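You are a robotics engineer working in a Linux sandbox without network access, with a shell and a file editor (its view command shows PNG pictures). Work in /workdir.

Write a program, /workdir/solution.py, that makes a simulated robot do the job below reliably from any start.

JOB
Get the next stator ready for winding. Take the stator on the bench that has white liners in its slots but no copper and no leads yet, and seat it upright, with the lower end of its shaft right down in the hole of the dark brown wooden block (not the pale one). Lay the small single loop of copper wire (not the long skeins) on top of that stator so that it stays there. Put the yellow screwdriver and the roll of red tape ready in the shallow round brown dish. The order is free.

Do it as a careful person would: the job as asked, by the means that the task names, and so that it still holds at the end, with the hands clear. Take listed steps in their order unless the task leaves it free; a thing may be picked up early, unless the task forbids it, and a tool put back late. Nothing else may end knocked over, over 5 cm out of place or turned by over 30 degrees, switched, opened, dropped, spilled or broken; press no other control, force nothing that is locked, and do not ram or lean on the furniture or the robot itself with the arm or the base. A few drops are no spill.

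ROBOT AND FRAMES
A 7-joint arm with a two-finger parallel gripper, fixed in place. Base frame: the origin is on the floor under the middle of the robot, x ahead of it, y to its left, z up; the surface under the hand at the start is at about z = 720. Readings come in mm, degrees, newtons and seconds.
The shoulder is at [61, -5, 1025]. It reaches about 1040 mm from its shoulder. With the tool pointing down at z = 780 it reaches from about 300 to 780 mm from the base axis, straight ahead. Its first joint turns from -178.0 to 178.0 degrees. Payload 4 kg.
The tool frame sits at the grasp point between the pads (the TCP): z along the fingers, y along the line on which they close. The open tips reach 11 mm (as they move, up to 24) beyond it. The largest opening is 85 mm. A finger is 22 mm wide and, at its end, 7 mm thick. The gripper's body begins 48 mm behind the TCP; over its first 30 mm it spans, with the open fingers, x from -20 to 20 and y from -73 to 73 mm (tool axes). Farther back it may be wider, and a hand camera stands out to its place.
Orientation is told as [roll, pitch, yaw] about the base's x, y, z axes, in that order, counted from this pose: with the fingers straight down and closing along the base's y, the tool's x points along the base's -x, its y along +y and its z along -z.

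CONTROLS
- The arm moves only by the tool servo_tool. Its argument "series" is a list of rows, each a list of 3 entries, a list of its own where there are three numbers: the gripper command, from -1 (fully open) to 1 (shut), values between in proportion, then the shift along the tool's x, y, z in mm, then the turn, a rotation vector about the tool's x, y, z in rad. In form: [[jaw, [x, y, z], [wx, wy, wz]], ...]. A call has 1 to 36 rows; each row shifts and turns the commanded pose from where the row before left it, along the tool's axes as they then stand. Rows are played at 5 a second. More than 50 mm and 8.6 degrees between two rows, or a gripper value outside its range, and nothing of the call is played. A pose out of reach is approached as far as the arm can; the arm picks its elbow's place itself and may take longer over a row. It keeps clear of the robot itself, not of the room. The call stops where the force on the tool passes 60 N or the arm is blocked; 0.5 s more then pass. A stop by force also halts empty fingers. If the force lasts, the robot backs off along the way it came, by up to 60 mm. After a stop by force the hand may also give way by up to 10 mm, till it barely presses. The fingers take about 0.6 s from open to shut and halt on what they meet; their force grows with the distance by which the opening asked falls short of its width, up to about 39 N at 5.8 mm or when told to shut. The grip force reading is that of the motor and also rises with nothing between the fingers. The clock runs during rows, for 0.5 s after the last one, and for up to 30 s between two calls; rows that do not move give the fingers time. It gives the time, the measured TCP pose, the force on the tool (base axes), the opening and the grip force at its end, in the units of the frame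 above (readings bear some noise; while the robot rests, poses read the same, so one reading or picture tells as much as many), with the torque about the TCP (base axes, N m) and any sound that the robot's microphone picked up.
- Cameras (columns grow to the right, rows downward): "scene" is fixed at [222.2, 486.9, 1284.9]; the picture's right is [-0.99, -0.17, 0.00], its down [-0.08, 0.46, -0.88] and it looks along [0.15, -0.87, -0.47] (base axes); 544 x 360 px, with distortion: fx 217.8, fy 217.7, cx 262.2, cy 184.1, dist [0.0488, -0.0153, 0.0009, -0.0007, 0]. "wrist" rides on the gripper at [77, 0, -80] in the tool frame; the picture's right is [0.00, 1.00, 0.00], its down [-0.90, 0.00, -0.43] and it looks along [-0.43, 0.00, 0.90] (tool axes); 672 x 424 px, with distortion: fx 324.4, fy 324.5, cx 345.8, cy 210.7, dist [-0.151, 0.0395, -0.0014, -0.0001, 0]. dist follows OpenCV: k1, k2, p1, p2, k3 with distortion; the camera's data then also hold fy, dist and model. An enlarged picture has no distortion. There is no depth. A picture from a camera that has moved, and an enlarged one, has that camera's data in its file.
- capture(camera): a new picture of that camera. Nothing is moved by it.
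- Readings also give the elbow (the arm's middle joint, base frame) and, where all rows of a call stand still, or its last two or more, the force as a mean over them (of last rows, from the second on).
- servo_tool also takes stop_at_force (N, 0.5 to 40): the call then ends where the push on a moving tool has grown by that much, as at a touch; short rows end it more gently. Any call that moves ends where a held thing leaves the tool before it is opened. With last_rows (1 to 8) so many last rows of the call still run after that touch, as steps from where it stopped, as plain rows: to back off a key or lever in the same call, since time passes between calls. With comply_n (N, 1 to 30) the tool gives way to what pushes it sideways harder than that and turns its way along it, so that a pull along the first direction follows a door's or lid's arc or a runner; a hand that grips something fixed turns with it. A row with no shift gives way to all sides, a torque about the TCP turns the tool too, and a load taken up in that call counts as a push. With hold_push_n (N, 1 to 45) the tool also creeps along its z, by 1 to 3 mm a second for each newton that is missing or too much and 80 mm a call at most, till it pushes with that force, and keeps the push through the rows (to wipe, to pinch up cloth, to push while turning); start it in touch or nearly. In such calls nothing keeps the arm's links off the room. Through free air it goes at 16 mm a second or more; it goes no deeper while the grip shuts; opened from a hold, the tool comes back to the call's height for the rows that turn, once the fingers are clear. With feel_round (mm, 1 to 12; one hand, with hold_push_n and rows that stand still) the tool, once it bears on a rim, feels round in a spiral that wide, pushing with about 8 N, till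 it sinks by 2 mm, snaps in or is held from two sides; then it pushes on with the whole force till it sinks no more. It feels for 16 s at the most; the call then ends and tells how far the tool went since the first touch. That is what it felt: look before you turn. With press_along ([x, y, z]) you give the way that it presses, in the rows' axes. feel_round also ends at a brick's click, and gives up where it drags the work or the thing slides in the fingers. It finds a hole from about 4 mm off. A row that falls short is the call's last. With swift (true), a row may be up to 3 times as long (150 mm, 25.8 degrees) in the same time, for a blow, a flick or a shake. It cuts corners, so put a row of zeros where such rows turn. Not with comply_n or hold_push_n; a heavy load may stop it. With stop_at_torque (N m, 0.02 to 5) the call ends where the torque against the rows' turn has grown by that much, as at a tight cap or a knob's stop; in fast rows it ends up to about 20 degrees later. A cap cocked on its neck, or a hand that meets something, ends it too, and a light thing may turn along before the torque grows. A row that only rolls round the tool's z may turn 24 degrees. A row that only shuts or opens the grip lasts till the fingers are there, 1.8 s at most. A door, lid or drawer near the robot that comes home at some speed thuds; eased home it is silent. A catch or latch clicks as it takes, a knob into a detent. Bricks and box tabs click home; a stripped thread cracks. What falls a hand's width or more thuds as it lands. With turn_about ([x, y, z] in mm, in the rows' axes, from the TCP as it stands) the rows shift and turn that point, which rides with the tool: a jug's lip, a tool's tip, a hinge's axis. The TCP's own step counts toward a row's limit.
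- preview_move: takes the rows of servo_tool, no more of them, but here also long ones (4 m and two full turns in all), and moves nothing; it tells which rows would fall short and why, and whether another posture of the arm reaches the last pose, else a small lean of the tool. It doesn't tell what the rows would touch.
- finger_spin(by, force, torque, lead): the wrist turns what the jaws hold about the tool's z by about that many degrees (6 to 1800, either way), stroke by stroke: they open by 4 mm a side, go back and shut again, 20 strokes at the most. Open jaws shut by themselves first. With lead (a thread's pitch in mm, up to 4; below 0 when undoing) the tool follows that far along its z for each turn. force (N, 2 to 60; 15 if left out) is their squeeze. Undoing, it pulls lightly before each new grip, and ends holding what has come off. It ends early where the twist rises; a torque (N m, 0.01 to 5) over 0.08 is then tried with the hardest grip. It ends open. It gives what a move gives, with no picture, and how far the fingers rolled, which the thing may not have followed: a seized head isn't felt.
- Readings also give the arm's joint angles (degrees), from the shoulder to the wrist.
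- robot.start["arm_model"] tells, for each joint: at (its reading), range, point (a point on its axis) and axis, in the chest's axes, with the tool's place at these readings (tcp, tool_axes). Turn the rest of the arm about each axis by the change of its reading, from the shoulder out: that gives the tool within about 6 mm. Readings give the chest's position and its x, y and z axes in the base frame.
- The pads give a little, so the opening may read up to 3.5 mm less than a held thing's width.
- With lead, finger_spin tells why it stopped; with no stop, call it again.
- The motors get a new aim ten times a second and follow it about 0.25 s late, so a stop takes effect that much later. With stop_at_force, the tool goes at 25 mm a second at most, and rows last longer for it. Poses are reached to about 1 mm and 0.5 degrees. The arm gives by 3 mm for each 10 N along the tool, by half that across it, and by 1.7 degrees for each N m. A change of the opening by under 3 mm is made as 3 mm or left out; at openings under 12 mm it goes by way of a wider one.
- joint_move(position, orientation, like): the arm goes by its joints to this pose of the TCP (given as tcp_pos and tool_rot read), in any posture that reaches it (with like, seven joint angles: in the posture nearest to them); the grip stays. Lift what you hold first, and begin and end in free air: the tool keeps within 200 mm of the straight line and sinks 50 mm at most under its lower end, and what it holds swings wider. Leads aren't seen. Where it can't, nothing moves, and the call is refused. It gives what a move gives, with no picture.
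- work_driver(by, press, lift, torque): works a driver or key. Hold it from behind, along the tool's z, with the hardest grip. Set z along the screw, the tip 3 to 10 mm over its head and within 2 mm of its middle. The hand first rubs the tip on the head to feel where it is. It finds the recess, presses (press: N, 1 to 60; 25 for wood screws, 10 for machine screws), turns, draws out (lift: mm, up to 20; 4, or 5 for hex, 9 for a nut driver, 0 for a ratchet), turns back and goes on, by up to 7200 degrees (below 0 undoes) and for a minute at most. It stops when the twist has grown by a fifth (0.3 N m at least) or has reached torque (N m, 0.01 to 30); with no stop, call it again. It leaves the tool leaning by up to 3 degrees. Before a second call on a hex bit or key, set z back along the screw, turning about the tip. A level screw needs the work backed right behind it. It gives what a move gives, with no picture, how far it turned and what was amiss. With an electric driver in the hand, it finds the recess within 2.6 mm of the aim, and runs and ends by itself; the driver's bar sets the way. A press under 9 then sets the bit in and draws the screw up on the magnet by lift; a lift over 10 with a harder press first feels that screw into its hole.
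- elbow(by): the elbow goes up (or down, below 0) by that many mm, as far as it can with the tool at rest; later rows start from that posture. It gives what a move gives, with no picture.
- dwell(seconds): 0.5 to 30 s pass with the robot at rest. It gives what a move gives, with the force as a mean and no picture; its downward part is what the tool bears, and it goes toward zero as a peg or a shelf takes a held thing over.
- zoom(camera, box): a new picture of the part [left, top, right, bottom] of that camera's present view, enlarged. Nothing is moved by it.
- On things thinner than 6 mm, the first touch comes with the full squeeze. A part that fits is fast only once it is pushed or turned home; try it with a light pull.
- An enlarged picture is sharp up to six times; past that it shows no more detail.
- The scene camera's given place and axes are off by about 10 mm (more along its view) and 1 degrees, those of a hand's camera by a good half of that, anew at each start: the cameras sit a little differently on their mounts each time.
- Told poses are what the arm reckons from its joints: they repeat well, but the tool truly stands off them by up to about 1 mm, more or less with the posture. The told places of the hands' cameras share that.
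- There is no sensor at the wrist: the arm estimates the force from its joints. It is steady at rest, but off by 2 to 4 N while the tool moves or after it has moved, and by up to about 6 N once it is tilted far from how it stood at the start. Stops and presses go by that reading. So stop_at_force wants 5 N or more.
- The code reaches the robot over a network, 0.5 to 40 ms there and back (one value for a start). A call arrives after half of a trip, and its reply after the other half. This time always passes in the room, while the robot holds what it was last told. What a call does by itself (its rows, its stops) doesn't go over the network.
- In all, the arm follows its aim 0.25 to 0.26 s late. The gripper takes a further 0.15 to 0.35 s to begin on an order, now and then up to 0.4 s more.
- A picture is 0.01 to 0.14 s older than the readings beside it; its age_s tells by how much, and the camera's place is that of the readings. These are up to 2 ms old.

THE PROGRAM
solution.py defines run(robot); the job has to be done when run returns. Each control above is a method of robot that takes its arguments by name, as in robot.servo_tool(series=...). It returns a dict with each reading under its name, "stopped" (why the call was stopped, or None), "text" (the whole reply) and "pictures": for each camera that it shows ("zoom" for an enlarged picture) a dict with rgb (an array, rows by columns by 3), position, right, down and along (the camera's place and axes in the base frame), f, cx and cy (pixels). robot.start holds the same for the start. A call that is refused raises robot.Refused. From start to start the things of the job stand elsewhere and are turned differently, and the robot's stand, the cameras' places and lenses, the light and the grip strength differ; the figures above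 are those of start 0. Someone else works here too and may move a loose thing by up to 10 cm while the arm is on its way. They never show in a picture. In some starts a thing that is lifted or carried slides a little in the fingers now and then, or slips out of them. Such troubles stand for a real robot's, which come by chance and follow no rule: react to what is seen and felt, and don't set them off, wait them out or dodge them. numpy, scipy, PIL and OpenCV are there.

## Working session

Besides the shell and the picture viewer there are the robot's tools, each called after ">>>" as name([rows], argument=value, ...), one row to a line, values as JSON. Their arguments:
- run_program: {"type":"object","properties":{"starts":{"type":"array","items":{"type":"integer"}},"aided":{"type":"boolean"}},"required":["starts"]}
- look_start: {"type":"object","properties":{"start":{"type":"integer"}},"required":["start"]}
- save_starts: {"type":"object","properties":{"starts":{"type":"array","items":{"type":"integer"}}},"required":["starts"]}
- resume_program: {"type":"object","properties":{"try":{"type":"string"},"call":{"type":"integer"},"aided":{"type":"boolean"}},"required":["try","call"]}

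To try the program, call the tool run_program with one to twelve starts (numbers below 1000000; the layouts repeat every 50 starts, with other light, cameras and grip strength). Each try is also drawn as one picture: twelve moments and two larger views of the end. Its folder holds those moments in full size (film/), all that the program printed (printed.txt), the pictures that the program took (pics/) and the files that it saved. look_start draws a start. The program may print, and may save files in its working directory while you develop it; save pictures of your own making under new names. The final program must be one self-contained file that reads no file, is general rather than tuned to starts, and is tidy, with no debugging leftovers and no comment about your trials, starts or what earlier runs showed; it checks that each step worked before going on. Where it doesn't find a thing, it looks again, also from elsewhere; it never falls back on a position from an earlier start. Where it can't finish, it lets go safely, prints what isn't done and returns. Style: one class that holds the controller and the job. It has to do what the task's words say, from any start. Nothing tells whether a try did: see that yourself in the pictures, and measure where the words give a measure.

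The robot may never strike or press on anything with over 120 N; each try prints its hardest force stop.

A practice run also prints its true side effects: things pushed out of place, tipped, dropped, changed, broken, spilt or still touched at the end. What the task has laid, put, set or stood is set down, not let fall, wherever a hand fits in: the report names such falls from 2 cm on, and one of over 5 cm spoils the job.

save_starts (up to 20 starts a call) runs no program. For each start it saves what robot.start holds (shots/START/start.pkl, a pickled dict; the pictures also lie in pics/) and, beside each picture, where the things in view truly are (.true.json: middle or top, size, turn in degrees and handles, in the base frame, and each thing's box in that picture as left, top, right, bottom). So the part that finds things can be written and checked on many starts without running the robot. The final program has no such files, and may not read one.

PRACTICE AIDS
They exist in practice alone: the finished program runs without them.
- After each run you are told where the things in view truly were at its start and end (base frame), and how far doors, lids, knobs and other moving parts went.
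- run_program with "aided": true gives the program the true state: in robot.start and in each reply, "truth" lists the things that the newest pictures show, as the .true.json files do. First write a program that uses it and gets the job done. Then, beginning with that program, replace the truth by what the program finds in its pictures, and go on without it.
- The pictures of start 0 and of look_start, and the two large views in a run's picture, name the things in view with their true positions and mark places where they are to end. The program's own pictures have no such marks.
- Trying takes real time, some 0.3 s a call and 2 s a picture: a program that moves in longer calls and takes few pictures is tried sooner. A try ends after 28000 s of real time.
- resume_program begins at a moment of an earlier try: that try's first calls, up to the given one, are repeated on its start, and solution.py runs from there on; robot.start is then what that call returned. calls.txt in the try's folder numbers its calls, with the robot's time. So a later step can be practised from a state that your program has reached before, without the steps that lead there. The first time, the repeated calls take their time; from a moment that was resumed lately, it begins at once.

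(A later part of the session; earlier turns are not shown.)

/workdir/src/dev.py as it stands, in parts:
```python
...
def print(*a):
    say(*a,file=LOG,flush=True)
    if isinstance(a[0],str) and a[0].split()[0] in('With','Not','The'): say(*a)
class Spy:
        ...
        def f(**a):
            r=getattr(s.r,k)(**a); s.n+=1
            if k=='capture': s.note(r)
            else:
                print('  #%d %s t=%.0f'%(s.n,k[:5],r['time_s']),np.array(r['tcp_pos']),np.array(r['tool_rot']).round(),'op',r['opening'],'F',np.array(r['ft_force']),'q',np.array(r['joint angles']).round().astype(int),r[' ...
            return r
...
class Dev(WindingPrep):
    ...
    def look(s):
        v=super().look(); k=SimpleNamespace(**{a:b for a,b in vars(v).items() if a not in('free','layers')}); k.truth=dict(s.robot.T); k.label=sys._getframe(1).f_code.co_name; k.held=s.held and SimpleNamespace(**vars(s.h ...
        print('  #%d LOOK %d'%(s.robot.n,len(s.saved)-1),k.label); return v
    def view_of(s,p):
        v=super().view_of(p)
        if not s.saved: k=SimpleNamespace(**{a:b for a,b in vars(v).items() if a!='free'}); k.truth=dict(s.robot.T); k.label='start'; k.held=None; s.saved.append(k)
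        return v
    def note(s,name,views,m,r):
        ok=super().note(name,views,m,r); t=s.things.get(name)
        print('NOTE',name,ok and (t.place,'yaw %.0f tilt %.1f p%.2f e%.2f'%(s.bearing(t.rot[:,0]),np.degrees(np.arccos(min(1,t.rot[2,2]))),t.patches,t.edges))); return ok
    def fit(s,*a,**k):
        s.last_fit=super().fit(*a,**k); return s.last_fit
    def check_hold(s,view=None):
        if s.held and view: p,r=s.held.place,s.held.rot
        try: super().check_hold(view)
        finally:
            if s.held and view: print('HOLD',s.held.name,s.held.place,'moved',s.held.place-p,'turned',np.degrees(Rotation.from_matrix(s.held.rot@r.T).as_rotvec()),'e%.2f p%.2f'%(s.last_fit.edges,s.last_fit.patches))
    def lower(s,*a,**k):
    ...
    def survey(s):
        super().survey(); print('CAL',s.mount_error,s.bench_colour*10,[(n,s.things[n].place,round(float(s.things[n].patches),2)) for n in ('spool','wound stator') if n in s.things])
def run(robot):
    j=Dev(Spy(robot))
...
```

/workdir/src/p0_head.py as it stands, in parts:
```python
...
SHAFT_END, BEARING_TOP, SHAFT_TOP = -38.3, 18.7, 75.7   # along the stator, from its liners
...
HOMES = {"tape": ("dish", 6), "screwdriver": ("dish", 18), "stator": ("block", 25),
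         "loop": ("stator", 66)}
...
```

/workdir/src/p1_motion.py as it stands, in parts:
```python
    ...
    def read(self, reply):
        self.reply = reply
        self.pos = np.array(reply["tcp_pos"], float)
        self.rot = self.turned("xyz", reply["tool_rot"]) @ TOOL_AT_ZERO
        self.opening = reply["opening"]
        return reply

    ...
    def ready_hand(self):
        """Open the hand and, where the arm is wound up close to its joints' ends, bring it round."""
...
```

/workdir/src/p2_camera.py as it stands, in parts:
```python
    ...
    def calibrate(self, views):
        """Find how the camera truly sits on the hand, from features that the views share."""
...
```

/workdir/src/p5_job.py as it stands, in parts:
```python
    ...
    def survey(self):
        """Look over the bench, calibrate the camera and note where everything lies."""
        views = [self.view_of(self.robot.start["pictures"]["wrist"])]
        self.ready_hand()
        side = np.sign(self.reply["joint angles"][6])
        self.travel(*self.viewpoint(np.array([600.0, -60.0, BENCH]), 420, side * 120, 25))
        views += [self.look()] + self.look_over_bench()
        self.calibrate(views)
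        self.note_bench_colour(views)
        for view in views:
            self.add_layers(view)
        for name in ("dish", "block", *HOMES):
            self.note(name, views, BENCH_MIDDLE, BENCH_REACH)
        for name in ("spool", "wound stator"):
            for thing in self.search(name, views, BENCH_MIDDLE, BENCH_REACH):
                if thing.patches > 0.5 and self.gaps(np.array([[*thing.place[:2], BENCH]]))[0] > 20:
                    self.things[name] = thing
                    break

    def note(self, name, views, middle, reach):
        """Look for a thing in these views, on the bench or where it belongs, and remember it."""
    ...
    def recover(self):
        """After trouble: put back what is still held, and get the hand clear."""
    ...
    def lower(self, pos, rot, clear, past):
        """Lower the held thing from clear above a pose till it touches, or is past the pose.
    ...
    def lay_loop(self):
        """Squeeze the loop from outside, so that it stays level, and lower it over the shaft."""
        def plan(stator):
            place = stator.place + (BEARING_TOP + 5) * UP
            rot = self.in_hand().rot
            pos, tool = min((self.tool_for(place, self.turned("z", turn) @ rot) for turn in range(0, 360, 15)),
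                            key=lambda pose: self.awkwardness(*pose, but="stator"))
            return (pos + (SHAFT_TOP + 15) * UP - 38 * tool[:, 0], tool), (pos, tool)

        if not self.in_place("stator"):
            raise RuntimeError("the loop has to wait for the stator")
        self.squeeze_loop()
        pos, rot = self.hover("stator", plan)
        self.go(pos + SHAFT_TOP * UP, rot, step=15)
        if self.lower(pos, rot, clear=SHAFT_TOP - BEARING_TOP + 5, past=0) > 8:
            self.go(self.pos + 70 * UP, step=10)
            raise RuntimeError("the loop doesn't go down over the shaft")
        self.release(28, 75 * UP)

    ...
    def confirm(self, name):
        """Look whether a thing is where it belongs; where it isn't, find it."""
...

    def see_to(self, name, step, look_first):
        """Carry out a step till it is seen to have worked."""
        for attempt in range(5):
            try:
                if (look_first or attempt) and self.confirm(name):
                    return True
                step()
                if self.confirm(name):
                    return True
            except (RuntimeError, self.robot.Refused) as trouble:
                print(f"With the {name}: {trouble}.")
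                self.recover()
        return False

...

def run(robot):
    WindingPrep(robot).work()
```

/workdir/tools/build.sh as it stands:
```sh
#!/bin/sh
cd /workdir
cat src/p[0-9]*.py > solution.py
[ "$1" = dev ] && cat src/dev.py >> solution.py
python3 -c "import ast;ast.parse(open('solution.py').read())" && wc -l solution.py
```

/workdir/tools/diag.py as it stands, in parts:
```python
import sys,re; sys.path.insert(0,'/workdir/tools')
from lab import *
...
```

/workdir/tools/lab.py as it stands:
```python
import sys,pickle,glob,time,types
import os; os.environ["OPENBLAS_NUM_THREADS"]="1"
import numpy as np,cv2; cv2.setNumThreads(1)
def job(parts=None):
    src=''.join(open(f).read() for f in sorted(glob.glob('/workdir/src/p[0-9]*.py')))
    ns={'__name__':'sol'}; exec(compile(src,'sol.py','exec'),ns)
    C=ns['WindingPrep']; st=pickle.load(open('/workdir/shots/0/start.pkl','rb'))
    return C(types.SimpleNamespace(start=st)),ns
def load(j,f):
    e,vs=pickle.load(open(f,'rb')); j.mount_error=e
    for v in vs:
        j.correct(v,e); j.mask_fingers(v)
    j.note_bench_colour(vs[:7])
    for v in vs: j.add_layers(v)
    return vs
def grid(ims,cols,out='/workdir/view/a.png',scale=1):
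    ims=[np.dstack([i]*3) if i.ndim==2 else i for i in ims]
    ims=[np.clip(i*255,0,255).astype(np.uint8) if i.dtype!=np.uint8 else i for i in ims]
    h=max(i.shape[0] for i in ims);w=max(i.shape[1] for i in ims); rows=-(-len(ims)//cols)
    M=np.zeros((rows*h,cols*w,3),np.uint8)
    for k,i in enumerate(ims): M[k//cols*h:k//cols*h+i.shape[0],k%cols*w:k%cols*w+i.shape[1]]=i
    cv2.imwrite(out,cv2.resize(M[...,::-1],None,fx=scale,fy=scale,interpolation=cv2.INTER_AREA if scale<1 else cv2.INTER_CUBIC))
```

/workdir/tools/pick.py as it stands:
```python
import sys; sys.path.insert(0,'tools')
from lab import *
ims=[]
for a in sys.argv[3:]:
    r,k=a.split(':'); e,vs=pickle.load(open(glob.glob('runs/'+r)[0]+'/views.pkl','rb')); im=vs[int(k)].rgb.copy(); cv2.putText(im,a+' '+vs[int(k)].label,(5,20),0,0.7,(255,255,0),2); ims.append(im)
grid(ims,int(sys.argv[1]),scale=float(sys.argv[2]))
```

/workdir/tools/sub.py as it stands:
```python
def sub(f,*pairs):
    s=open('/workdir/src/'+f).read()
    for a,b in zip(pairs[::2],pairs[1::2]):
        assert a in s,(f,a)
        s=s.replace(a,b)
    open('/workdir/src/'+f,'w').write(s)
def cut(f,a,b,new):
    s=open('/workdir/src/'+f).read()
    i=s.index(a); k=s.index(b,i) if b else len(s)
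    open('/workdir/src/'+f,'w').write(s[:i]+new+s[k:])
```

```bash
cd /workdir; tools/sm 022 | sed 's/H tape[^;]*;//g; s/H screwdriver[^;]*;//g; s/H loop[^;]*;//g'; grep -n -B12 -A22 "missed the tape" runs/022_start83/log.txt | cut -c1-150
```

```text
== 022_start133
L 3.1;L -1.1;H stator m [6.5 0.5 8.3] t [2.1 16 -1.3] e0.14 p0.87;H stator m [2.1 -0.7 3.8] t [-0.1 5.5 0.5] e0.23 p0.87;H stator m [0.1 -0.2 0.1] t [0.3 0.2 -0.1] e0.20 p0.87;L 1.0;L 2.0;C loop True [12.4 10.5 18.5 5.2 0.2 11.7];C loop True [12.6 10.4 18.1 5.1 0.5 18.1];The job is done.;
== 022_start33
L 6.3;L -1.5;H stator m [-3.4 0.8 18.1] t [2.1 11.3 -1.1] e0.43 p0.87;H stator m [0.2 -1 -0.2] t [-0.3 0.3 0.4] e0.25 p0.87;H stator m [0.2 -0.2 0.2] t [0 0.1 -0.1] e0.17 p0.87;L 2.1;L -0.9;C loop True [11.1 8.6 19.1 8.4 1 12];C loop True [8.4 7.6 17.8 5.9 0.4 22.4];The job is done.;
== 022_start52
L 2.2;L -2.3;H stator m [5.8 1.3 9.4] t [-1 16.5 0.7] e0.14 p0.87;H stator m [1.5 -1 3.3] t [-0.1 4.4 -0.1] e0.20 p0.87;H stator m [-0.8 -0.2 -0.2] t [0.2 -0.8 -0] e0.21 p0.87;L 1.9;L 0.9;C loop True [16.1 13.5 18.6 12 4.8 20];C loop True [18.7 12.1 18.3 11 1 23.3];The job is done.;
== 022_start54
L 5.1;L -0.4;H stator m [0.3 0.4 -0.3] t [-0.1 -0.3 -0.1] e0.24 p0.86;H stator m [0 -0 4.3] t [1.1 3.7 -0.8] e0.26 p0.87;H stator m [-0.1 -0.1 0] t [0.2 -0 -0.1] e0.17 p0.87;L 2.7;L 0.8;C loop True [14.6 11.7 24.9 7.1 0.7 22.4];C loop True [11.4 7.2 24.2 2.8 0 29.7];The job is done.;
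== 022_start81
L 1.9;L 2.9;H stator m [0 0.3 0.7] t [-0.1 0.4 -0.3] e0.16 p0.87;H stator m [2.6 0 6.6] t [-1.3 11.3 0.7] e0.21 p0.87;H stator m [-0 -0.1 -0] t [0.1 0.1 -0.2] e0.17 p0.87;L 1.5;L 0.8;C loop True [8.3 11.4 23.7 1.7 8.8 23.8];C loop True [5.5 11.3 23.6 0.5 3.8 29];The job is done.;
== 022_start83
With the tape: the fingers missed the tape.;NOTE tape False;C tape False ;L 5.1;L -2.0;H stator m [-0.4 -0.1 -0.3] t [0.1 -0.2 -0] e0.22 p0.87;H stator m [0.8 0.1 1] t [-0 0.3 -0] e0.20 p0.87;H stator m [0.1 0.1 0.1] t [0 0 -0.2] e0.13 p0.87;L 0.8;L 0.3;C loop True [14.5 12.5 14.9 8.6 6.9 19.3];C loop True [11.8 9.8 12.2 8.4 0.4 21.5];The job is done.;
19-NOTE stator (array([906.1,  89. , 758.8]), 'yaw -1 tilt 19.1 p0.93 e0.52')
20-NOTE loop (array([715.6,  15.5, 724. ]), 'yaw 1 tilt 0.0 p0.86 e0.69')
21-CAL [-1.9  3.1 -4.6  0.1 -0.4 -0. ] [43.1  1.2  0.8] [('spool', array([887.5, 200. , 812. ]), 0.87), ('wound stator', array([817.5, -22.5, 765. ]),
22-  #15 servo t=50 [695.6  85.3 951.8] [   0.    6. -110.] op 85.3 F [-2.4 -1.   0.1] q [-13  59 -60  48  44  88  43] 
23-  #16 servo t=54 [ 362.3 -377.2  811.6] [   0.   -0. -105.] op 85.3 F [-0.4  0.9 -1.1] q [-86  58 -64  96  58  65  80] 
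24-  #17 servo t=54 [ 360.8 -374.1  809.9] [   0.   -0. -105.] op 85.3 F [-0.8 -0.1 -1.9] q [-86  58 -64  97  58  64  79] 
25-  #18 LOOK 7 hover
26-NOTE tape (array([ 361.4, -375.7,  739. ]), 'yaw 0 tilt 0.0 p0.91 e0.75')
27-  #19 servo t=56 [ 361.  -374.1  809.9] [   0.   -0. -105.] op 85.3 F [-0.8 -0.2 -2. ] q [-86  58 -64  97  58  64  79] 
28-  #20 servo t=57 [ 360.8 -375.7  784.4] [   0.    0. -105.] op 85.3 F [0.  0.1 0.3] q [-85  60 -62  97  60  62  79] 
29-  #21 servo t=59 [ 361.9 -376.1  744.7] [   0.    0. -105.] op 85.3 F [ 0.5 -0.1  2. ] q [-84  64 -59  98  64  58  76] 
30-  #22 servo t=61 [ 361.8 -375.6  745. ] [  -0.   -0. -105.] op 0.0 F [-0.1 -1.1  1.3] q [-84  64 -58  98  64  58  76] 
31:With the tape: the fingers missed the tape.
32-  #23 servo t=62 [ 361.8 -375.6  745. ] [  -0.   -0. -105.] op 15.0 F [-0.1 -1.1  1.4] q [-84  64 -58  98  64  58  76] 
33-  #24 servo t=64 [ 361.7 -376.2  814.9] [  -0.   -0. -105.] op 15.0 F [ 0.9 -1.   1. ] q [-86  58 -64  96  58  65  80] 
34-  #25 servo t=65 [ 361.7 -376.2  814.8] [  -0.   -0. -105.] op 85.3 F [ 1.  -1.   1.1] q [-86  58 -64  96  58  65  80] 
35-  #26 servo t=67 [ 324.2 -149.1  929.4] [   0.   15. -100.] op 85.3 F [ 0.4 -3.3  0.9] q [-96  45 -88 115  33  66  75] 
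36-      truth insulating tape [313.0, -463.0, 729.0] -166.0 0
37-  #27 LOOK 8 overlook
38-NOTE dish (array([ 323.4, -142.4,  760. ]), 'yaw 0 tilt 0.0 p0.75 e0.73')
39-NOTE tape False
40-  #28 servo t=69 [ 324.2 -149.2  929.4] [  -0.   15. -100.] op 85.3 F [ 0.4 -3.3  0.9] q [-96  45 -88 115  33  66  75] 
41-  #29 servo t=71 [ 359.5 -381.5  906.7] [   0.   16. -100.] op 85.3 F [ 0.2 -1.   1.3] q [-90  61 -75  77  43  86 100] 
42-  #30 LOOK 9 overlook
43-NOTE tape (array([ 313.9, -462.5,  739. ]), 'yaw 0 tilt 0.0 p0.91 e0.56')
44-CONFIRM tape False 
45-  #31 servo t=72 [ 359.4 -381.3  907.1] [   0.   16. -100.] op 85.3 F [ 0.1 -1.1  1.4] q [-90  61 -75  77  43  86 100] 
46-  #32 servo t=73 [ 314.4 -461.9  808.7] [  -0.    0. -105.] op 85.3 F [ 0.2  0.1 -0.9] q [-93  63 -66  86  59  70  94] 
47-  #33 LOOK 10 hover
48-NOTE tape (array([ 314. , -462.2,  739. ]), 'yaw 0 tilt 0.0 p0.91 e0.75')
49-  #34 servo t=74 [ 314.6 -462.   809.2] [  -0.    0. -105.] op 85.3 F [ 0.1  0.  -0.7] q [-93  63 -66  86  59  70  94] 
50-  #35 servo t=75 [ 313.8 -462.5  784.9] [  -0.    0. -105.] op 85.3 F [ 0.3 -1.4  1.9] q [-93  66 -65  87  62  69  92] 
51-  #36 servo t=78 [ 313.8 -462.4  744.5] [  -0.   -0. -105.] op 85.3 F [-1.2  1.   2.3] q [-92  68 -61  88  65  64  90] 
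52-  #37 servo t=80 [ 313.7 -462.5  744.7] [  -0.   -0. -105.] op 61.9 F [-1.   0.6  2.4] q [-92  68 -61  88  65  64  90] 
53-  #38 servo t=81 [ 313.6 -462.4  774.4] [  -0.   -0. -105.] op 61.9 F [-0.6 -0.6 -0.7] q [-93  66 -64  88  63  67  91] 
```

```bash
cd /workdir; python3 - <<'E'
import sys; sys.path.insert(0,'/workdir/tools')
from sub import *
sub('p5_job.py','''        if self.lower(pos, rot, clear=SHAFT_TOP - BEARING_TOP + 5, past=0) > 8:
''','''        short = self.lower(pos, rot, clear=SHAFT_TOP - BEARING_TOP + 5, past=0)
        below = self.fit("stator", [self.look()], self.things["stator"], [5, 5, 3, 2, 2, 0, 5], 600)
        if short > 8 or below.edges < 0.0:
''')
s=open('src/dev.py').read()
s=s.replace("s.last_fit=super().fit(*a,**k); return s.last_fit","""f=super().fit(*a,**k); s.fits=getattr(s,'fits',[])+[f]
        if sys._getframe(1).f_code.co_name=='lay_loop': print('HOLD below [] e%.2f p%.2f'%(f.edges,f.patches))
        return f""")
s=s.replace("if s.held and view: p,r=s.held.place,s.held.rot","if s.held and view: p,r=s.held.place,s.held.rot; s.fits=[]")
s=s.replace("'e%.2f p%.2f'%(s.last_fit.edges,s.last_fit.patches))","'e%.2f'%max([f.edges for f in s.fits],default=-1))")
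open('src/dev.py','w').write(s)
E
tools/build.sh dev
```

```text
1080 solution.py
```

>>> run_program(starts=[53,55,56,57,58,59], aided=true)

```text
start 53: the program ran to its end; ended at 236 s after 118 calls; force stops 0; side effects: none; picture: runs/023_start53/film.png
truly, at the start (base frame, mm): taped screwdriver middle [706.0, -168.0, 729.0], turned 21.0 degrees; ceiling fan cover middle [339.0, -168.0, 740.0], turned -149.0 degrees; insulating tape middle [504.0, -586.0, 729.0], turned 89.0 degrees; lined stator middle [909.0, 33.0, 776.0], turned -81.0 degrees; dark varnishing stand bore top [430.0, 80.0, 744.0], turned -90.0 degrees; small copper coil middle [714.0, -34.0, 723.0]; dark varnishing stand middle [430.0, 80.0, 742.0], turned -90.0 degrees
truly, at the end (base frame, mm): taped screwdriver middle [312.0, -169.0, 751.0], turned -154.0 degrees; ceiling fan cover middle [339.0, -169.0, 740.0], turned -149.0 degrees; insulating tape middle [340.0, -217.0, 737.0], turned 90.0 degrees; lined stator middle [431.0, 79.0, 802.0], turned 39.0 degrees; dark varnishing stand bore top [430.0, 80.0, 744.0], turned -90.0 degrees; small copper coil middle [434.0, 79.0, 794.0]; stator bearing middle [431.0, 79.0, 799.0], turned to -0.1 degrees (shut 0.0, open 360.0); dark varnishing stand middle [430.0, 80.0, 742.0], turned -90.0 degrees; tool drawer middle [410.0, -101.0, 586.0], slid to 0.0 (shut 0.0, open 320.0); woven sack middle [757.0, -93.0, 721.0], its own corners [[538.0, 196.0, 721.0], [558.0, -380.0, 722.0], [982.0, -398.0, 721.0], [995.0, 216.0, 721.0]], 100% lying open; stator lead middle [831.0, -36.0, 810.0]; stator lead middle [837.0, -31.0, 808.0]; flowered oilcloth middle [761.0, -107.0, 720.0], its own corners [[550.0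, 185.0, 720.0], [566.0, -407.0, 720.0], [978.0, -413.0, 720.0], [985.0, 194.0, 720.0]], 100% lying open
truly, parts that move: pliers handle turns from 0 (shut) to 32 (open) degrees: -0 at the start, -0 to -0 on the way, 0 at the end; stator bearing turns from 0 (shut) to 360 (open) degrees: 0 at the start, -0.3 to 0 on the way, -0.1 at the end; tape drawer slides from 0 (shut) to 320 (open) mm: 0 at the start, 0 to 0 on the way, 0 at the end; tool drawer slides from 0 (shut) to 320 (open) mm: 0 at the start, 0 to 0 on the way, 0 at the end
The job is done.

start 55: the program ran to its end; ended at 256 s after 133 calls; force stops 0; side effects: none; picture: runs/023_start55/film.png
truly, at the start (base frame, mm): taped screwdriver middle [706.0, -168.0, 729.0], turned 21.0 degrees; ceiling fan cover middle [354.0, -138.0, 740.0], turned -54.0 degrees; insulating tape middle [306.0, -490.0, 729.0], turned -170.0 degrees; lined stator middle [909.0, 33.0, 776.0], turned -81.0 degrees; dark varnishing stand bore top [430.0, 80.0, 744.0], turned -90.0 degrees; small copper coil middle [714.0, -34.0, 723.0]; dark varnishing stand middle [430.0, 80.0, 742.0], turned -90.0 degrees
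truly, at the end (base frame, mm): taped screwdriver middle [385.0, -141.0, 751.0], turned 29.0 degrees; ceiling fan cover middle [354.0, -138.0, 740.0], turned -54.0 degrees; insulating tape middle [366.0, -95.0, 736.0], turned -161.0 degrees; lined stator middle [432.0, 78.0, 802.0], turned 37.0 degrees; small copper coil middle [433.0, 79.0, 796.0]; stator bearing middle [432.0, 78.0, 799.0], turned to 0.0 degrees (shut 0.0, open 360.0); dark varnishing stand middle [430.0, 80.0, 742.0], turned -90.0 degrees; tool drawer middle [410.0, -101.0, 586.0], slid to 0.0 (shut 0.0, open 320.0); woven sack middle [757.0, -93.0, 721.0], its own corners [[540.0, 195.0, 721.0], [558.0, -381.0, 722.0], [982.0, -397.0, 721.0], [995.0, 215.0, 721.0]], 100% lying open; flowered oilcloth middle [761.0, -107.0, 720.0], its own corners [[550.0, 185.0, 720.0], [566.0, -407.0, 720.0], [978.0, -412.0, 720.0], [985.0, 192.0, 720.0]], 100% lying open
truly, parts that move: pliers handle turns from 0 (shut) to 32 (open) degrees: -0 at the start, -0 to -0 on the way, 0 at the end; stator bearing turns from 0 (shut) to 360 (open) degrees: 0 at the start, 0 to 0 on the way, 0 at the end; tape drawer slides from 0 (shut) to 320 (open) mm: 0 at the start, 0 to 0 on the way, 0 at the end; tool drawer slides from 0 (shut) to 320 (open) mm: 0 at the start, 0 to 0 on the way, 0 at the end
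With the tape: the fingers missed the tape.
The job is done.

start 56: the program ran to its end; ended at 261 s after 134 calls; force stops 0; side effects: none; picture: runs/023_start56/film.png
truly, at the start (base frame, mm): taped screwdriver middle [706.0, -68.0, 729.0], turned 21.0 degrees; ceiling fan cover middle [331.0, -61.0, 740.0], turned -35.0 degrees; insulating tape middle [402.0, -509.0, 729.0], turned 69.0 degrees; lined stator middle [909.0, 133.0, 776.0], turned -81.0 degrees; dark varnishing stand bore top [430.0, 180.0, 744.0], turned -90.0 degrees; small copper coil middle [714.0, 66.0, 723.0]; dark varnishing stand middle [430.0, 180.0, 742.0], turned -90.0 degrees; stator lead middle [831.0, 64.0, 810.0]; stator lead middle [827.0, 37.0, 825.0]; stator lead middle [837.0, 69.0, 808.0]
truly, at the end (base frame, mm): taped screwdriver middle [312.0, -40.0, 751.0], turned 109.0 degrees; ceiling fan cover middle [331.0, -61.0, 740.0], turned -35.0 degrees; insulating tape middle [362.0, -29.0, 736.0], turned 67.0 degrees; lined stator middle [431.0, 179.0, 802.0], turned 43.0 degrees; small copper coil middle [432.0, 184.0, 791.0]; stator bearing middle [431.0, 179.0, 799.0], turned to 0.4 degrees (shut 0.0, open 360.0); dark varnishing stand middle [430.0, 180.0, 742.0], turned -90.0 degrees; tool drawer middle [410.0, -1.0, 586.0], slid to 0.0 (shut 0.0, open 320.0); woven sack middle [757.0, 7.0, 721.0], its own corners [[540.0, 295.0, 721.0], [558.0, -281.0, 722.0], [982.0, -298.0, 721.0], [995.0, 315.0, 721.0]], 100% lying open; flowered oilcloth middle [761.0, -7.0, 720.0], its own corners [[550.0, 286.0, 720.0], [566.0, -307.0, 720.0], [978.0, -313.0, 720.0], [985.0, 293.0, 720.0]], 100% lying open
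truly, parts that move: pliers handle turns from 0 (shut) to 32 (open) degrees: -0 at the start, -0 to -0 on the way, 0 at the end; stator bearing turns from 0 (shut) to 360 (open) degrees: 0 at the start, 0 to 0.4 on the way, 0.4 at the end; tape drawer slides from 0 (shut) to 320 (open) mm: 0 at the start, 0 to 0 on the way, 0 at the end; tool drawer slides from 0 (shut) to 320 (open) mm: 0 at the start, 0 to 0 on the way, 0 at the end
With the tape: the fingers missed the tape.
The job is done.

start 57: the program ran to its end; ended at 235 s after 118 calls; force stops 0; side effects: none; picture: runs/023_start57/film.png
truly, at the start (base frame, mm): taped screwdriver middle [706.0, -168.0, 729.0], turned 21.0 degrees; ceiling fan cover middle [312.0, -223.0, 740.0], turned -127.0 degrees; insulating tape middle [439.0, -572.0, 729.0], turned 21.0 degrees; lined stator middle [909.0, 33.0, 776.0], turned -81.0 degrees; dark varnishing stand bore top [430.0, 80.0, 744.0], turned -90.0 degrees; small copper coil middle [714.0, -34.0, 723.0]; dark varnishing stand middle [430.0, 80.0, 742.0], turned -90.0 degrees
truly, at the end (base frame, mm): taped screwdriver middle [339.0, -230.0, 751.0], turned 12.0 degrees; ceiling fan cover middle [312.0, -223.0, 740.0], turned -127.0 degrees; insulating tape middle [322.0, -183.0, 733.0], turned 26.0 degrees; lined stator middle [430.0, 80.0, 802.0], turned 39.0 degrees; small copper coil middle [433.0, 82.0, 791.0]; stator bearing middle [430.0, 80.0, 799.0], turned to -0.0 degrees (shut 0.0, open 360.0); dark varnishing stand middle [430.0, 80.0, 742.0], turned -90.0 degrees; tool drawer middle [410.0, -101.0, 586.0], slid to 0.0 (shut 0.0, open 320.0); woven sack middle [757.0, -93.0, 721.0], its own corners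 [[539.0, 196.0, 721.0], [558.0, -380.0, 722.0], [982.0, -398.0, 721.0], [995.0, 216.0, 721.0]], 100% lying open; stator lead middle [827.0, -63.0, 825.0]; flowered oilcloth middle [761.0, -107.0, 720.0], its own corners [[550.0, 185.0, 720.0], [566.0, -407.0, 720.0], [978.0, -413.0, 720.0], [985.0, 194.0, 720.0]], 100% lying open
truly, parts that move: pliers handle turns from 0 (shut) to 32 (open) degrees: -0 at the start, -0 to -0 on the way, 0 at the end; stator bearing turns from 0 (shut) to 360 (open) degrees: 0 at the start, -0.1 to 0 on the way, -0 at the end; tape drawer slides from 0 (shut) to 320 (open) mm: 0 at the start, 0 to 0 on the way, 0 at the end; parts drawer slides from 0 (shut) to 320 (open) mm: 0 at the start, 0 to 0 on the way, 0 at the end; tool drawer slides from 0 (shut) to 320 (open) mm: 0 at the start, 0 to 0 on the way, 0 at the end
The job is done.

start 58: the program ran to its end; ended at 235 s after 119 calls; force stops 0; side effects: none; picture: runs/023_start58/film.png
truly, at the start (base frame, mm): taped screwdriver middle [706.0, -118.0, 729.0], turned 21.0 degrees; ceiling fan cover middle [297.0, -99.0, 740.0], turned 75.0 degrees; insulating tape middle [465.0, -393.0, 729.0], turned -81.0 degrees; lined stator middle [909.0, 84.0, 776.0], turned -81.0 degrees; dark varnishing stand bore top [430.0, 130.0, 744.0], turned -90.0 degrees; small copper coil middle [714.0, 17.0, 723.0]; pliers handle middle [756.0, -171.0, 730.0], turned to -0.0 degrees (shut 0.0, open 32.0); pliers middle [775.0, -186.0, 730.0], turned 38.0 degrees; stator lead middle [827.0, -13.0, 825.0]; flowered oilcloth middle [761.0, -57.0, 720.0], its own corners [[549.0, 236.0, 720.0], [566.0, -357.0, 720.0], [978.0, -363.0, 720.0], [985.0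, 245.0, 720.0]], 100% lying open; woven sack middle [757.0, -43.0, 721.0], its own corners [[537.0, 246.0, 721.0], [558.0, -331.0, 722.0], [982.0, -348.0, 721.0], [995.0, 266.0, 721.0]], 100% lying open; dark varnishing stand middle [430.0, 130.0, 742.0], turned -90.0 degrees; half-wound stator middle [820.0, -18.0, 778.0], turned -91.0 degrees; pipe drift middle [842.0, -169.0, 729.0], turned -9.0 degrees
truly, at the end (base frame, mm): taped screwdriver middle [280.0, -76.0, 751.0], turned 91.0 degrees; ceiling fan cover middle [297.0, -99.0, 740.0], turned 75.0 degrees; insulating tape middle [344.0, -99.0, 736.0], turned -157.0 degrees; lined stator middle [430.0, 131.0, 802.0], turned 41.0 degrees; dark varnishing stand bore top [430.0, 130.0, 744.0], turned -90.0 degrees; small copper coil middle [432.0, 134.0, 791.0]; stator bearing middle [430.0, 131.0, 799.0], turned to 0.2 degrees (shut 0.0, open 360.0); dark varnishing stand middle [430.0, 130.0, 742.0], turned -90.0 degrees; tool drawer middle [410.0, -51.0, 586.0], slid to 0.0 (shut 0.0, open 320.0); woven sack middle [757.0, -43.0, 721.0], its own corners [[540.0, 246.0, 721.0], [558.0, -330.0, 722.0], [982.0, -347.0, 721.0], [995.0, 266.0, 721.0]], 100% lying open; flowered oilcloth middle [761.0, -57.0, 720.0], its own corners [[550.0, 236.0, 720.0], [566.0, -357.0, 720.0], [978.0, -363.0, 720.0], [985.0, 244.0, 720.0]], 100% lying open
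truly, parts that move: pliers handle turns from 0 (shut) to 32 (open) degrees: -0 at the start, -0 to -0 on the way, 0 at the end; stator bearing turns from 0 (shut) to 360 (open) degrees: 0 at the start, 0 to 0.2 on the way, 0.2 at the end; tape drawer slides from 0 (shut) to 320 (open) mm: 0 at the start, 0 to 0 on the way, 0 at the end; tool drawer slides from 0 (shut) to 320 (open) mm: 0 at the start, 0 to 0 on the way, 0 at the end
The job is done.

start 59: the program ran to its end; ended at 233 s after 117 calls; force stops 0; side effects: none; picture: runs/023_start59/film.png
truly, at the start (base frame, mm): taped screwdriver middle [706.0, -168.0, 729.0], turned 21.0 degrees; ceiling fan cover middle [300.0, -269.0, 740.0], turned -13.0 degrees; insulating tape middle [565.0, -547.0, 729.0], turned 46.0 degrees; lined stator middle [909.0, 34.0, 776.0], turned -81.0 degrees; dark varnishing stand bore top [430.0, 80.0, 744.0], turned -90.0 degrees; small copper coil middle [714.0, -33.0, 723.0]
truly, at the end (base frame, mm): taped screwdriver middle [313.0, -247.0, 751.0], turned 33.0 degrees; ceiling fan cover middle [300.0, -269.0, 740.0], turned -13.0 degrees; insulating tape middle [340.0, -292.0, 736.0], turned 46.0 degrees; lined stator middle [431.0, 80.0, 802.0], turned 40.0 degrees; small copper coil middle [434.0, 83.0, 791.0]; stator bearing middle [431.0, 80.0, 799.0], turned to -0.1 degrees (shut 0.0, open 360.0); dark varnishing stand middle [430.0, 80.0, 742.0], turned -90.0 degrees; tool drawer middle [410.0, -101.0, 586.0], slid to 0.0 (shut 0.0, open 320.0); woven sack middle [757.0, -93.0, 721.0], its own corners [[540.0, 196.0, 721.0], [558.0, -380.0, 722.0], [982.0, -398.0, 721.0], [995.0, 216.0, 721.0]], 100% lying open;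 stator lead middle [831.0, -35.0, 810.0]; stator lead middle [837.0, -31.0, 808.0]; flowered oilcloth middle [762.0, -107.0, 720.0], its own corners [[550.0, 185.0, 720.0], [566.0, -407.0, 720.0], [978.0, -413.0, 720.0], [985.0, 195.0, 720.0]], 100% lying open
truly, parts that move: pliers handle turns from 0 (shut) to 32 (open) degrees: -0 at the start, -0 to -0 on the way, 0 at the end; stator bearing turns from 0 (shut) to 360 (open) degrees: 0 at the start, -0.1 to 0 on the way, -0.1 at the end; tape drawer slides from 0 (shut) to 320 (open) mm: 0 at the start, 0 to 0 on the way, 0 at the end; tool drawer slides from 0 (shut) to 320 (open) mm: 0 at the start, 0 to 0 on the way, 0 at the end
The job is done.
```

```bash
cd /workdir; tools/sm 023 | sed 's/H tape[^;]*;//g; s/H screwdriver[^;]*;//g; s/H loop[^;]*;//g'; k=$(grep "LOOK.*lay_loop" runs/023_start53/log.txt | awk '{print $3}'); k2=$(grep "LOOK.*lay_loop" runs/023_start57/log.txt | awk '{print $3}'); python3 tools/pick.py 2 1 023_start53:$k 023_start53:$((k+1)) 023_start57:$k2 023_start57:$((k2+1))
```

```text
== 023_start53
L 2.3;L 5.7;H stator m [0.4 0.2 -0.1] t [-0.4 -0.4 0.2] e0.44;H stator m [2.4 -0.4 7.6] t [-1.1 11.1 0.5] e0.49;H stator m [-0.9 0.1 1.3] t [-0.1 1 -0.2] e0.39;L 0.2;L -0.4;H below e0.62 p0.38;C loop True [14.4 11.7 25.5 2.8 12.2 21.1];C loop True [11.7 10.9 25.7 2 5.5 27.8];The job is done.;
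== 023_start55
With the tape: the fingers missed the tape.;NOTE tape False;C tape False ;L 3.2;L -0.2;H stator m [6.5 0.3 28.9] t [-0.4 27.3 1.4] e0.50;H stator m [0.6 -0.4 1.7] t [-0.6 0.1 -0.1] e0.61;H stator m [0 -0.3 -0] t [0.1 -0.2 0.1] e0.48;L -0.6;L -1.3;H below e0.58 p0.29;C loop True [9.9 14.7 18.6 7.4 21.8 24.7];C loop True [8.6 11.4 15.2 6 17.5 26.5];The job is done.;
== 023_start56
With the tape: the fingers missed the tape.;NOTE tape False;C tape False ;L 1.9;L 0.8;H stator m [-0.4 0.5 2.9] t [2.1 1.9 -1.7] e0.47;H stator m [0.2 -0.2 -0.5] t [0.2 -0.1 -0.1] e0.42;H stator m [0.2 0.2 0] t [0.1 0.1 -0.2] e0.34;L 0.3;L -1.0;H below e0.58 p0.24;C loop True [14.6 14.5 24.5 8.7 7.1 20.7];C loop True [13.3 11.7 16.3 5.9 0.7 18.1];The job is done.;
== 023_start57
L 3.9;L 3.0;H stator m [-0.5 0.8 1.4] t [-0 0.9 0.2] e0.40;H stator m [-2.1 -0.4 5] t [-0.8 8 0.6] e0.43;H stator m [0.3 -0.1 0.1] t [0.3 -0.3 0.3] e0.33;L 1.8;L 0.4;H below e0.53 p0.37;C loop True [16.4 13.6 22.7 12.4 9.6 25.7];C loop True [17.1 13.8 19.3 7.5 3.6 27.2];The job is done.;
== 023_start58
L 1.8;L -2.0;H stator m [1.4 1.5 10.9] t [1.4 14.3 -1] e0.48;H stator m [-3.9 -1.6 8.5] t [0.3 4 0.6] e0.47;H stator m [-0.5 0.6 -0.5] t [0.1 -0.4 -0.1] e0.36;L 2.4;L 0.9;H below e0.58 p0.35;C loop True [19.3 14.7 16.9 9.3 1.9 23.5];C loop True [18.9 15.7 13.8 8.4 1 22.5];The job is done.;
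== 023_start59
L 3.3;L -0.6;H stator m [0.1 0.3 0.1] t [-0.1 0 0.3] e0.43;H stator m [3.5 0.6 8.9] t [-0.9 13.9 -0.1] e0.53;H stator m [-0.4 0.2 -0.4] t [-0.2 -0.1 -0.1] e0.45;L 0.8;L 0.9;H below e0.57 p0.29;C loop True [24.8 16.4 19.9 7.3 0.6 24];C loop True [22.5 11 19.4 3.6 0.4 27.1];The job is done.;
```

View /workdir/view/a.png

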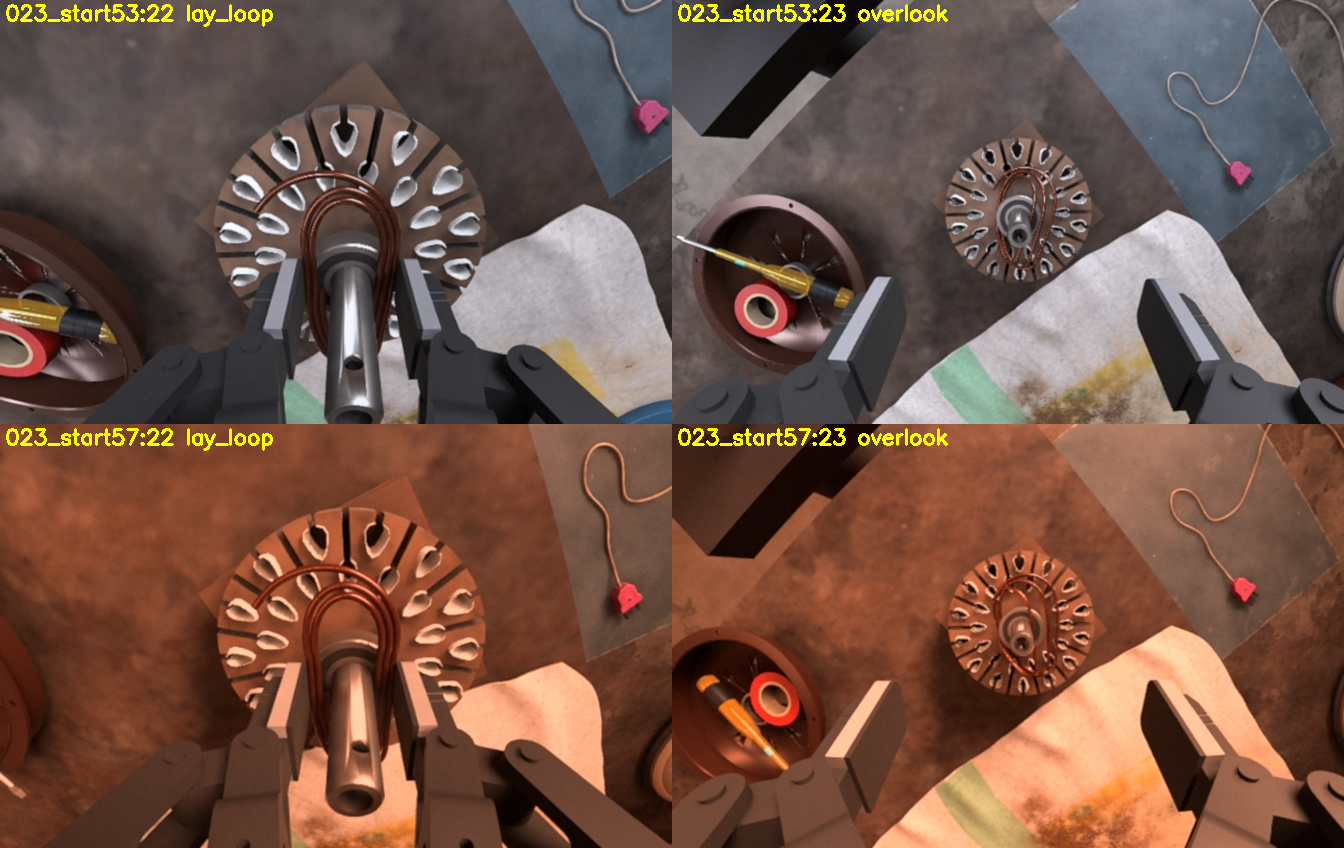

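```bash
cd /workdir; python3 - <<'E'
import sys; sys.path.insert(0,'/workdir/tools')
from sub import *
sub('p5_job.py','below.edges < 0.0:','below.edges < 0.25:')
cut('p5_job.py','    def see_to(','def run(robot)','''    def persist(self, what, attempt):
        """Repeat attempt(count) till it tells that it has worked, getting clear after any trouble."""
        for count in range(5):
            try:
                if attempt(count):
                    return True
            except (RuntimeError, self.robot.Refused) as trouble:
                print(f"With the {what}: {trouble}.")
                self.recover()
        return False

    def see_to(self, name, step, look_first):
        """Carry out a step till it is seen to have worked."""
        def attempt(count):
            if (look_first or count) and self.confirm(name):
                return True
            step()
            return self.confirm(name)

        return self.persist(name, attempt)

    def work(self):
        """Do the four steps, then look at each result once more and mend what has changed."""
        steps = {"tape": self.put_tape_in_dish, "screwdriver": self.put_screwdriver_in_dish,
                 "stator": self.seat_stator, "loop": self.lay_loop}
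        undone = list(steps)
        if self.persist("survey", lambda _: self.survey()):
            for name, step in steps.items():
                unseen = name not in self.things or HOMES[name][0] not in self.things
                self.see_to(name, step, look_first=unseen)
            undone = [name for name, step in steps.items() if not self.see_to(name, step, look_first=True)]
        print("Not in place: " + ", ".join(undone) + "." if undone else "The job is done.")


''')
sub('p5_job.py','''        """Look over the bench, calibrate the camera and note where everything lies."""
        views = [self.view_of(self.robot.start["pictures"]["wrist"])]
        self.ready_hand()
''','''        """Look over the bench, calibrate the camera and note where everything lies.

        Tells whether the pictures have enough in common to calibrate it by.
        """
        views = [self.look()]
        self.ready_hand()
''','''        self.calibrate(views)
''','''        if self.calibrate(views) < 30:
            return False
''','''                    self.things[name] = thing
                    break
''','''                    self.things[name] = thing
                    break
        return True
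''')
s=open('src/dev.py').read()
i=s.index("    def view_of(s,p):"); k=s.index("    def note(s,name,views")
s=s[:i]+"    def calibrate(s,v):\n        n=super().calibrate(v); print('MATCHES',n); return n\n"+s[k:]
s=s.replace("super().survey(); print('CAL'","ok=super().survey(); print('CAL'").replace("if n in s.things])\n","if n in s.things]); return ok\n")
open('src/dev.py','w').write(s)
E
cat > /tmp/cm.py <<'E'
import sys; sys.path.insert(0,'/workdir/tools')
from lab import *
j,ns=job()
for r in sorted(glob.glob('/workdir/runs/02[0-3]*/views.pkl')):
    vs=load(j,r); print(j.calibrate(vs[:7]),end=' ')
E
python3 /tmp/cm.py; tools/build.sh dev; tail -42 src/p5_job.py
```

```text
1798 1900 1559 1678 1395 1873 1544 1114 1557 1647 1465 1570 1987 1048 1547 1515 1705 1988 1338 1444 1771 1412 1528 1342 1988 1746 1727 1649 1084 solution.py
            if name == "loop" and self.loop_lies_on(home):
                self.things[name] = SimpleNamespace(place=home.place, rot=home.rot)
            elif not self.note(name, [self.view], home.place, 100):
                self.locate(name)
        return self.in_place(name)

    def persist(self, what, attempt):
        """Repeat attempt(count) till it tells that it has worked, getting clear after any trouble."""
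        for count in range(5):
            try:
                if attempt(count):
                    return True
            except (RuntimeError, self.robot.Refused) as trouble:
                print(f"With the {what}: {trouble}.")
                self.recover()
        return False

    def see_to(self, name, step, look_first):
        """Carry out a step till it is seen to have worked."""
        def attempt(count):
            if (look_first or count) and self.confirm(name):
                return True
            step()
            return self.confirm(name)

        return self.persist(name, attempt)

    def work(self):
        """Do the four steps, then look at each result once more and mend what has changed."""
        steps = {"tape": self.put_tape_in_dish, "screwdriver": self.put_screwdriver_in_dish,
                 "stator": self.seat_stator, "loop": self.lay_loop}
        undone = list(steps)
        if self.persist("survey", lambda _: self.survey()):
            for name, step in steps.items():
                unseen = name not in self.things or HOMES[name][0] not in self.things
                self.see_to(name, step, look_first=unseen)
            undone = [name for name, step in steps.items() if not self.see_to(name, step, look_first=True)]
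        print("Not in place: " + ", ".join(undone) + "." if undone else "The job is done.")


def run(robot):
    WindingPrep(robot).work()
```

```bash
cd /workdir; sed -i 's/self.calibrate(views) < 30/self.calibrate(views) < 100/' src/p5_job.py; tools/build.sh dev
```

```text
1084 solution.py
```

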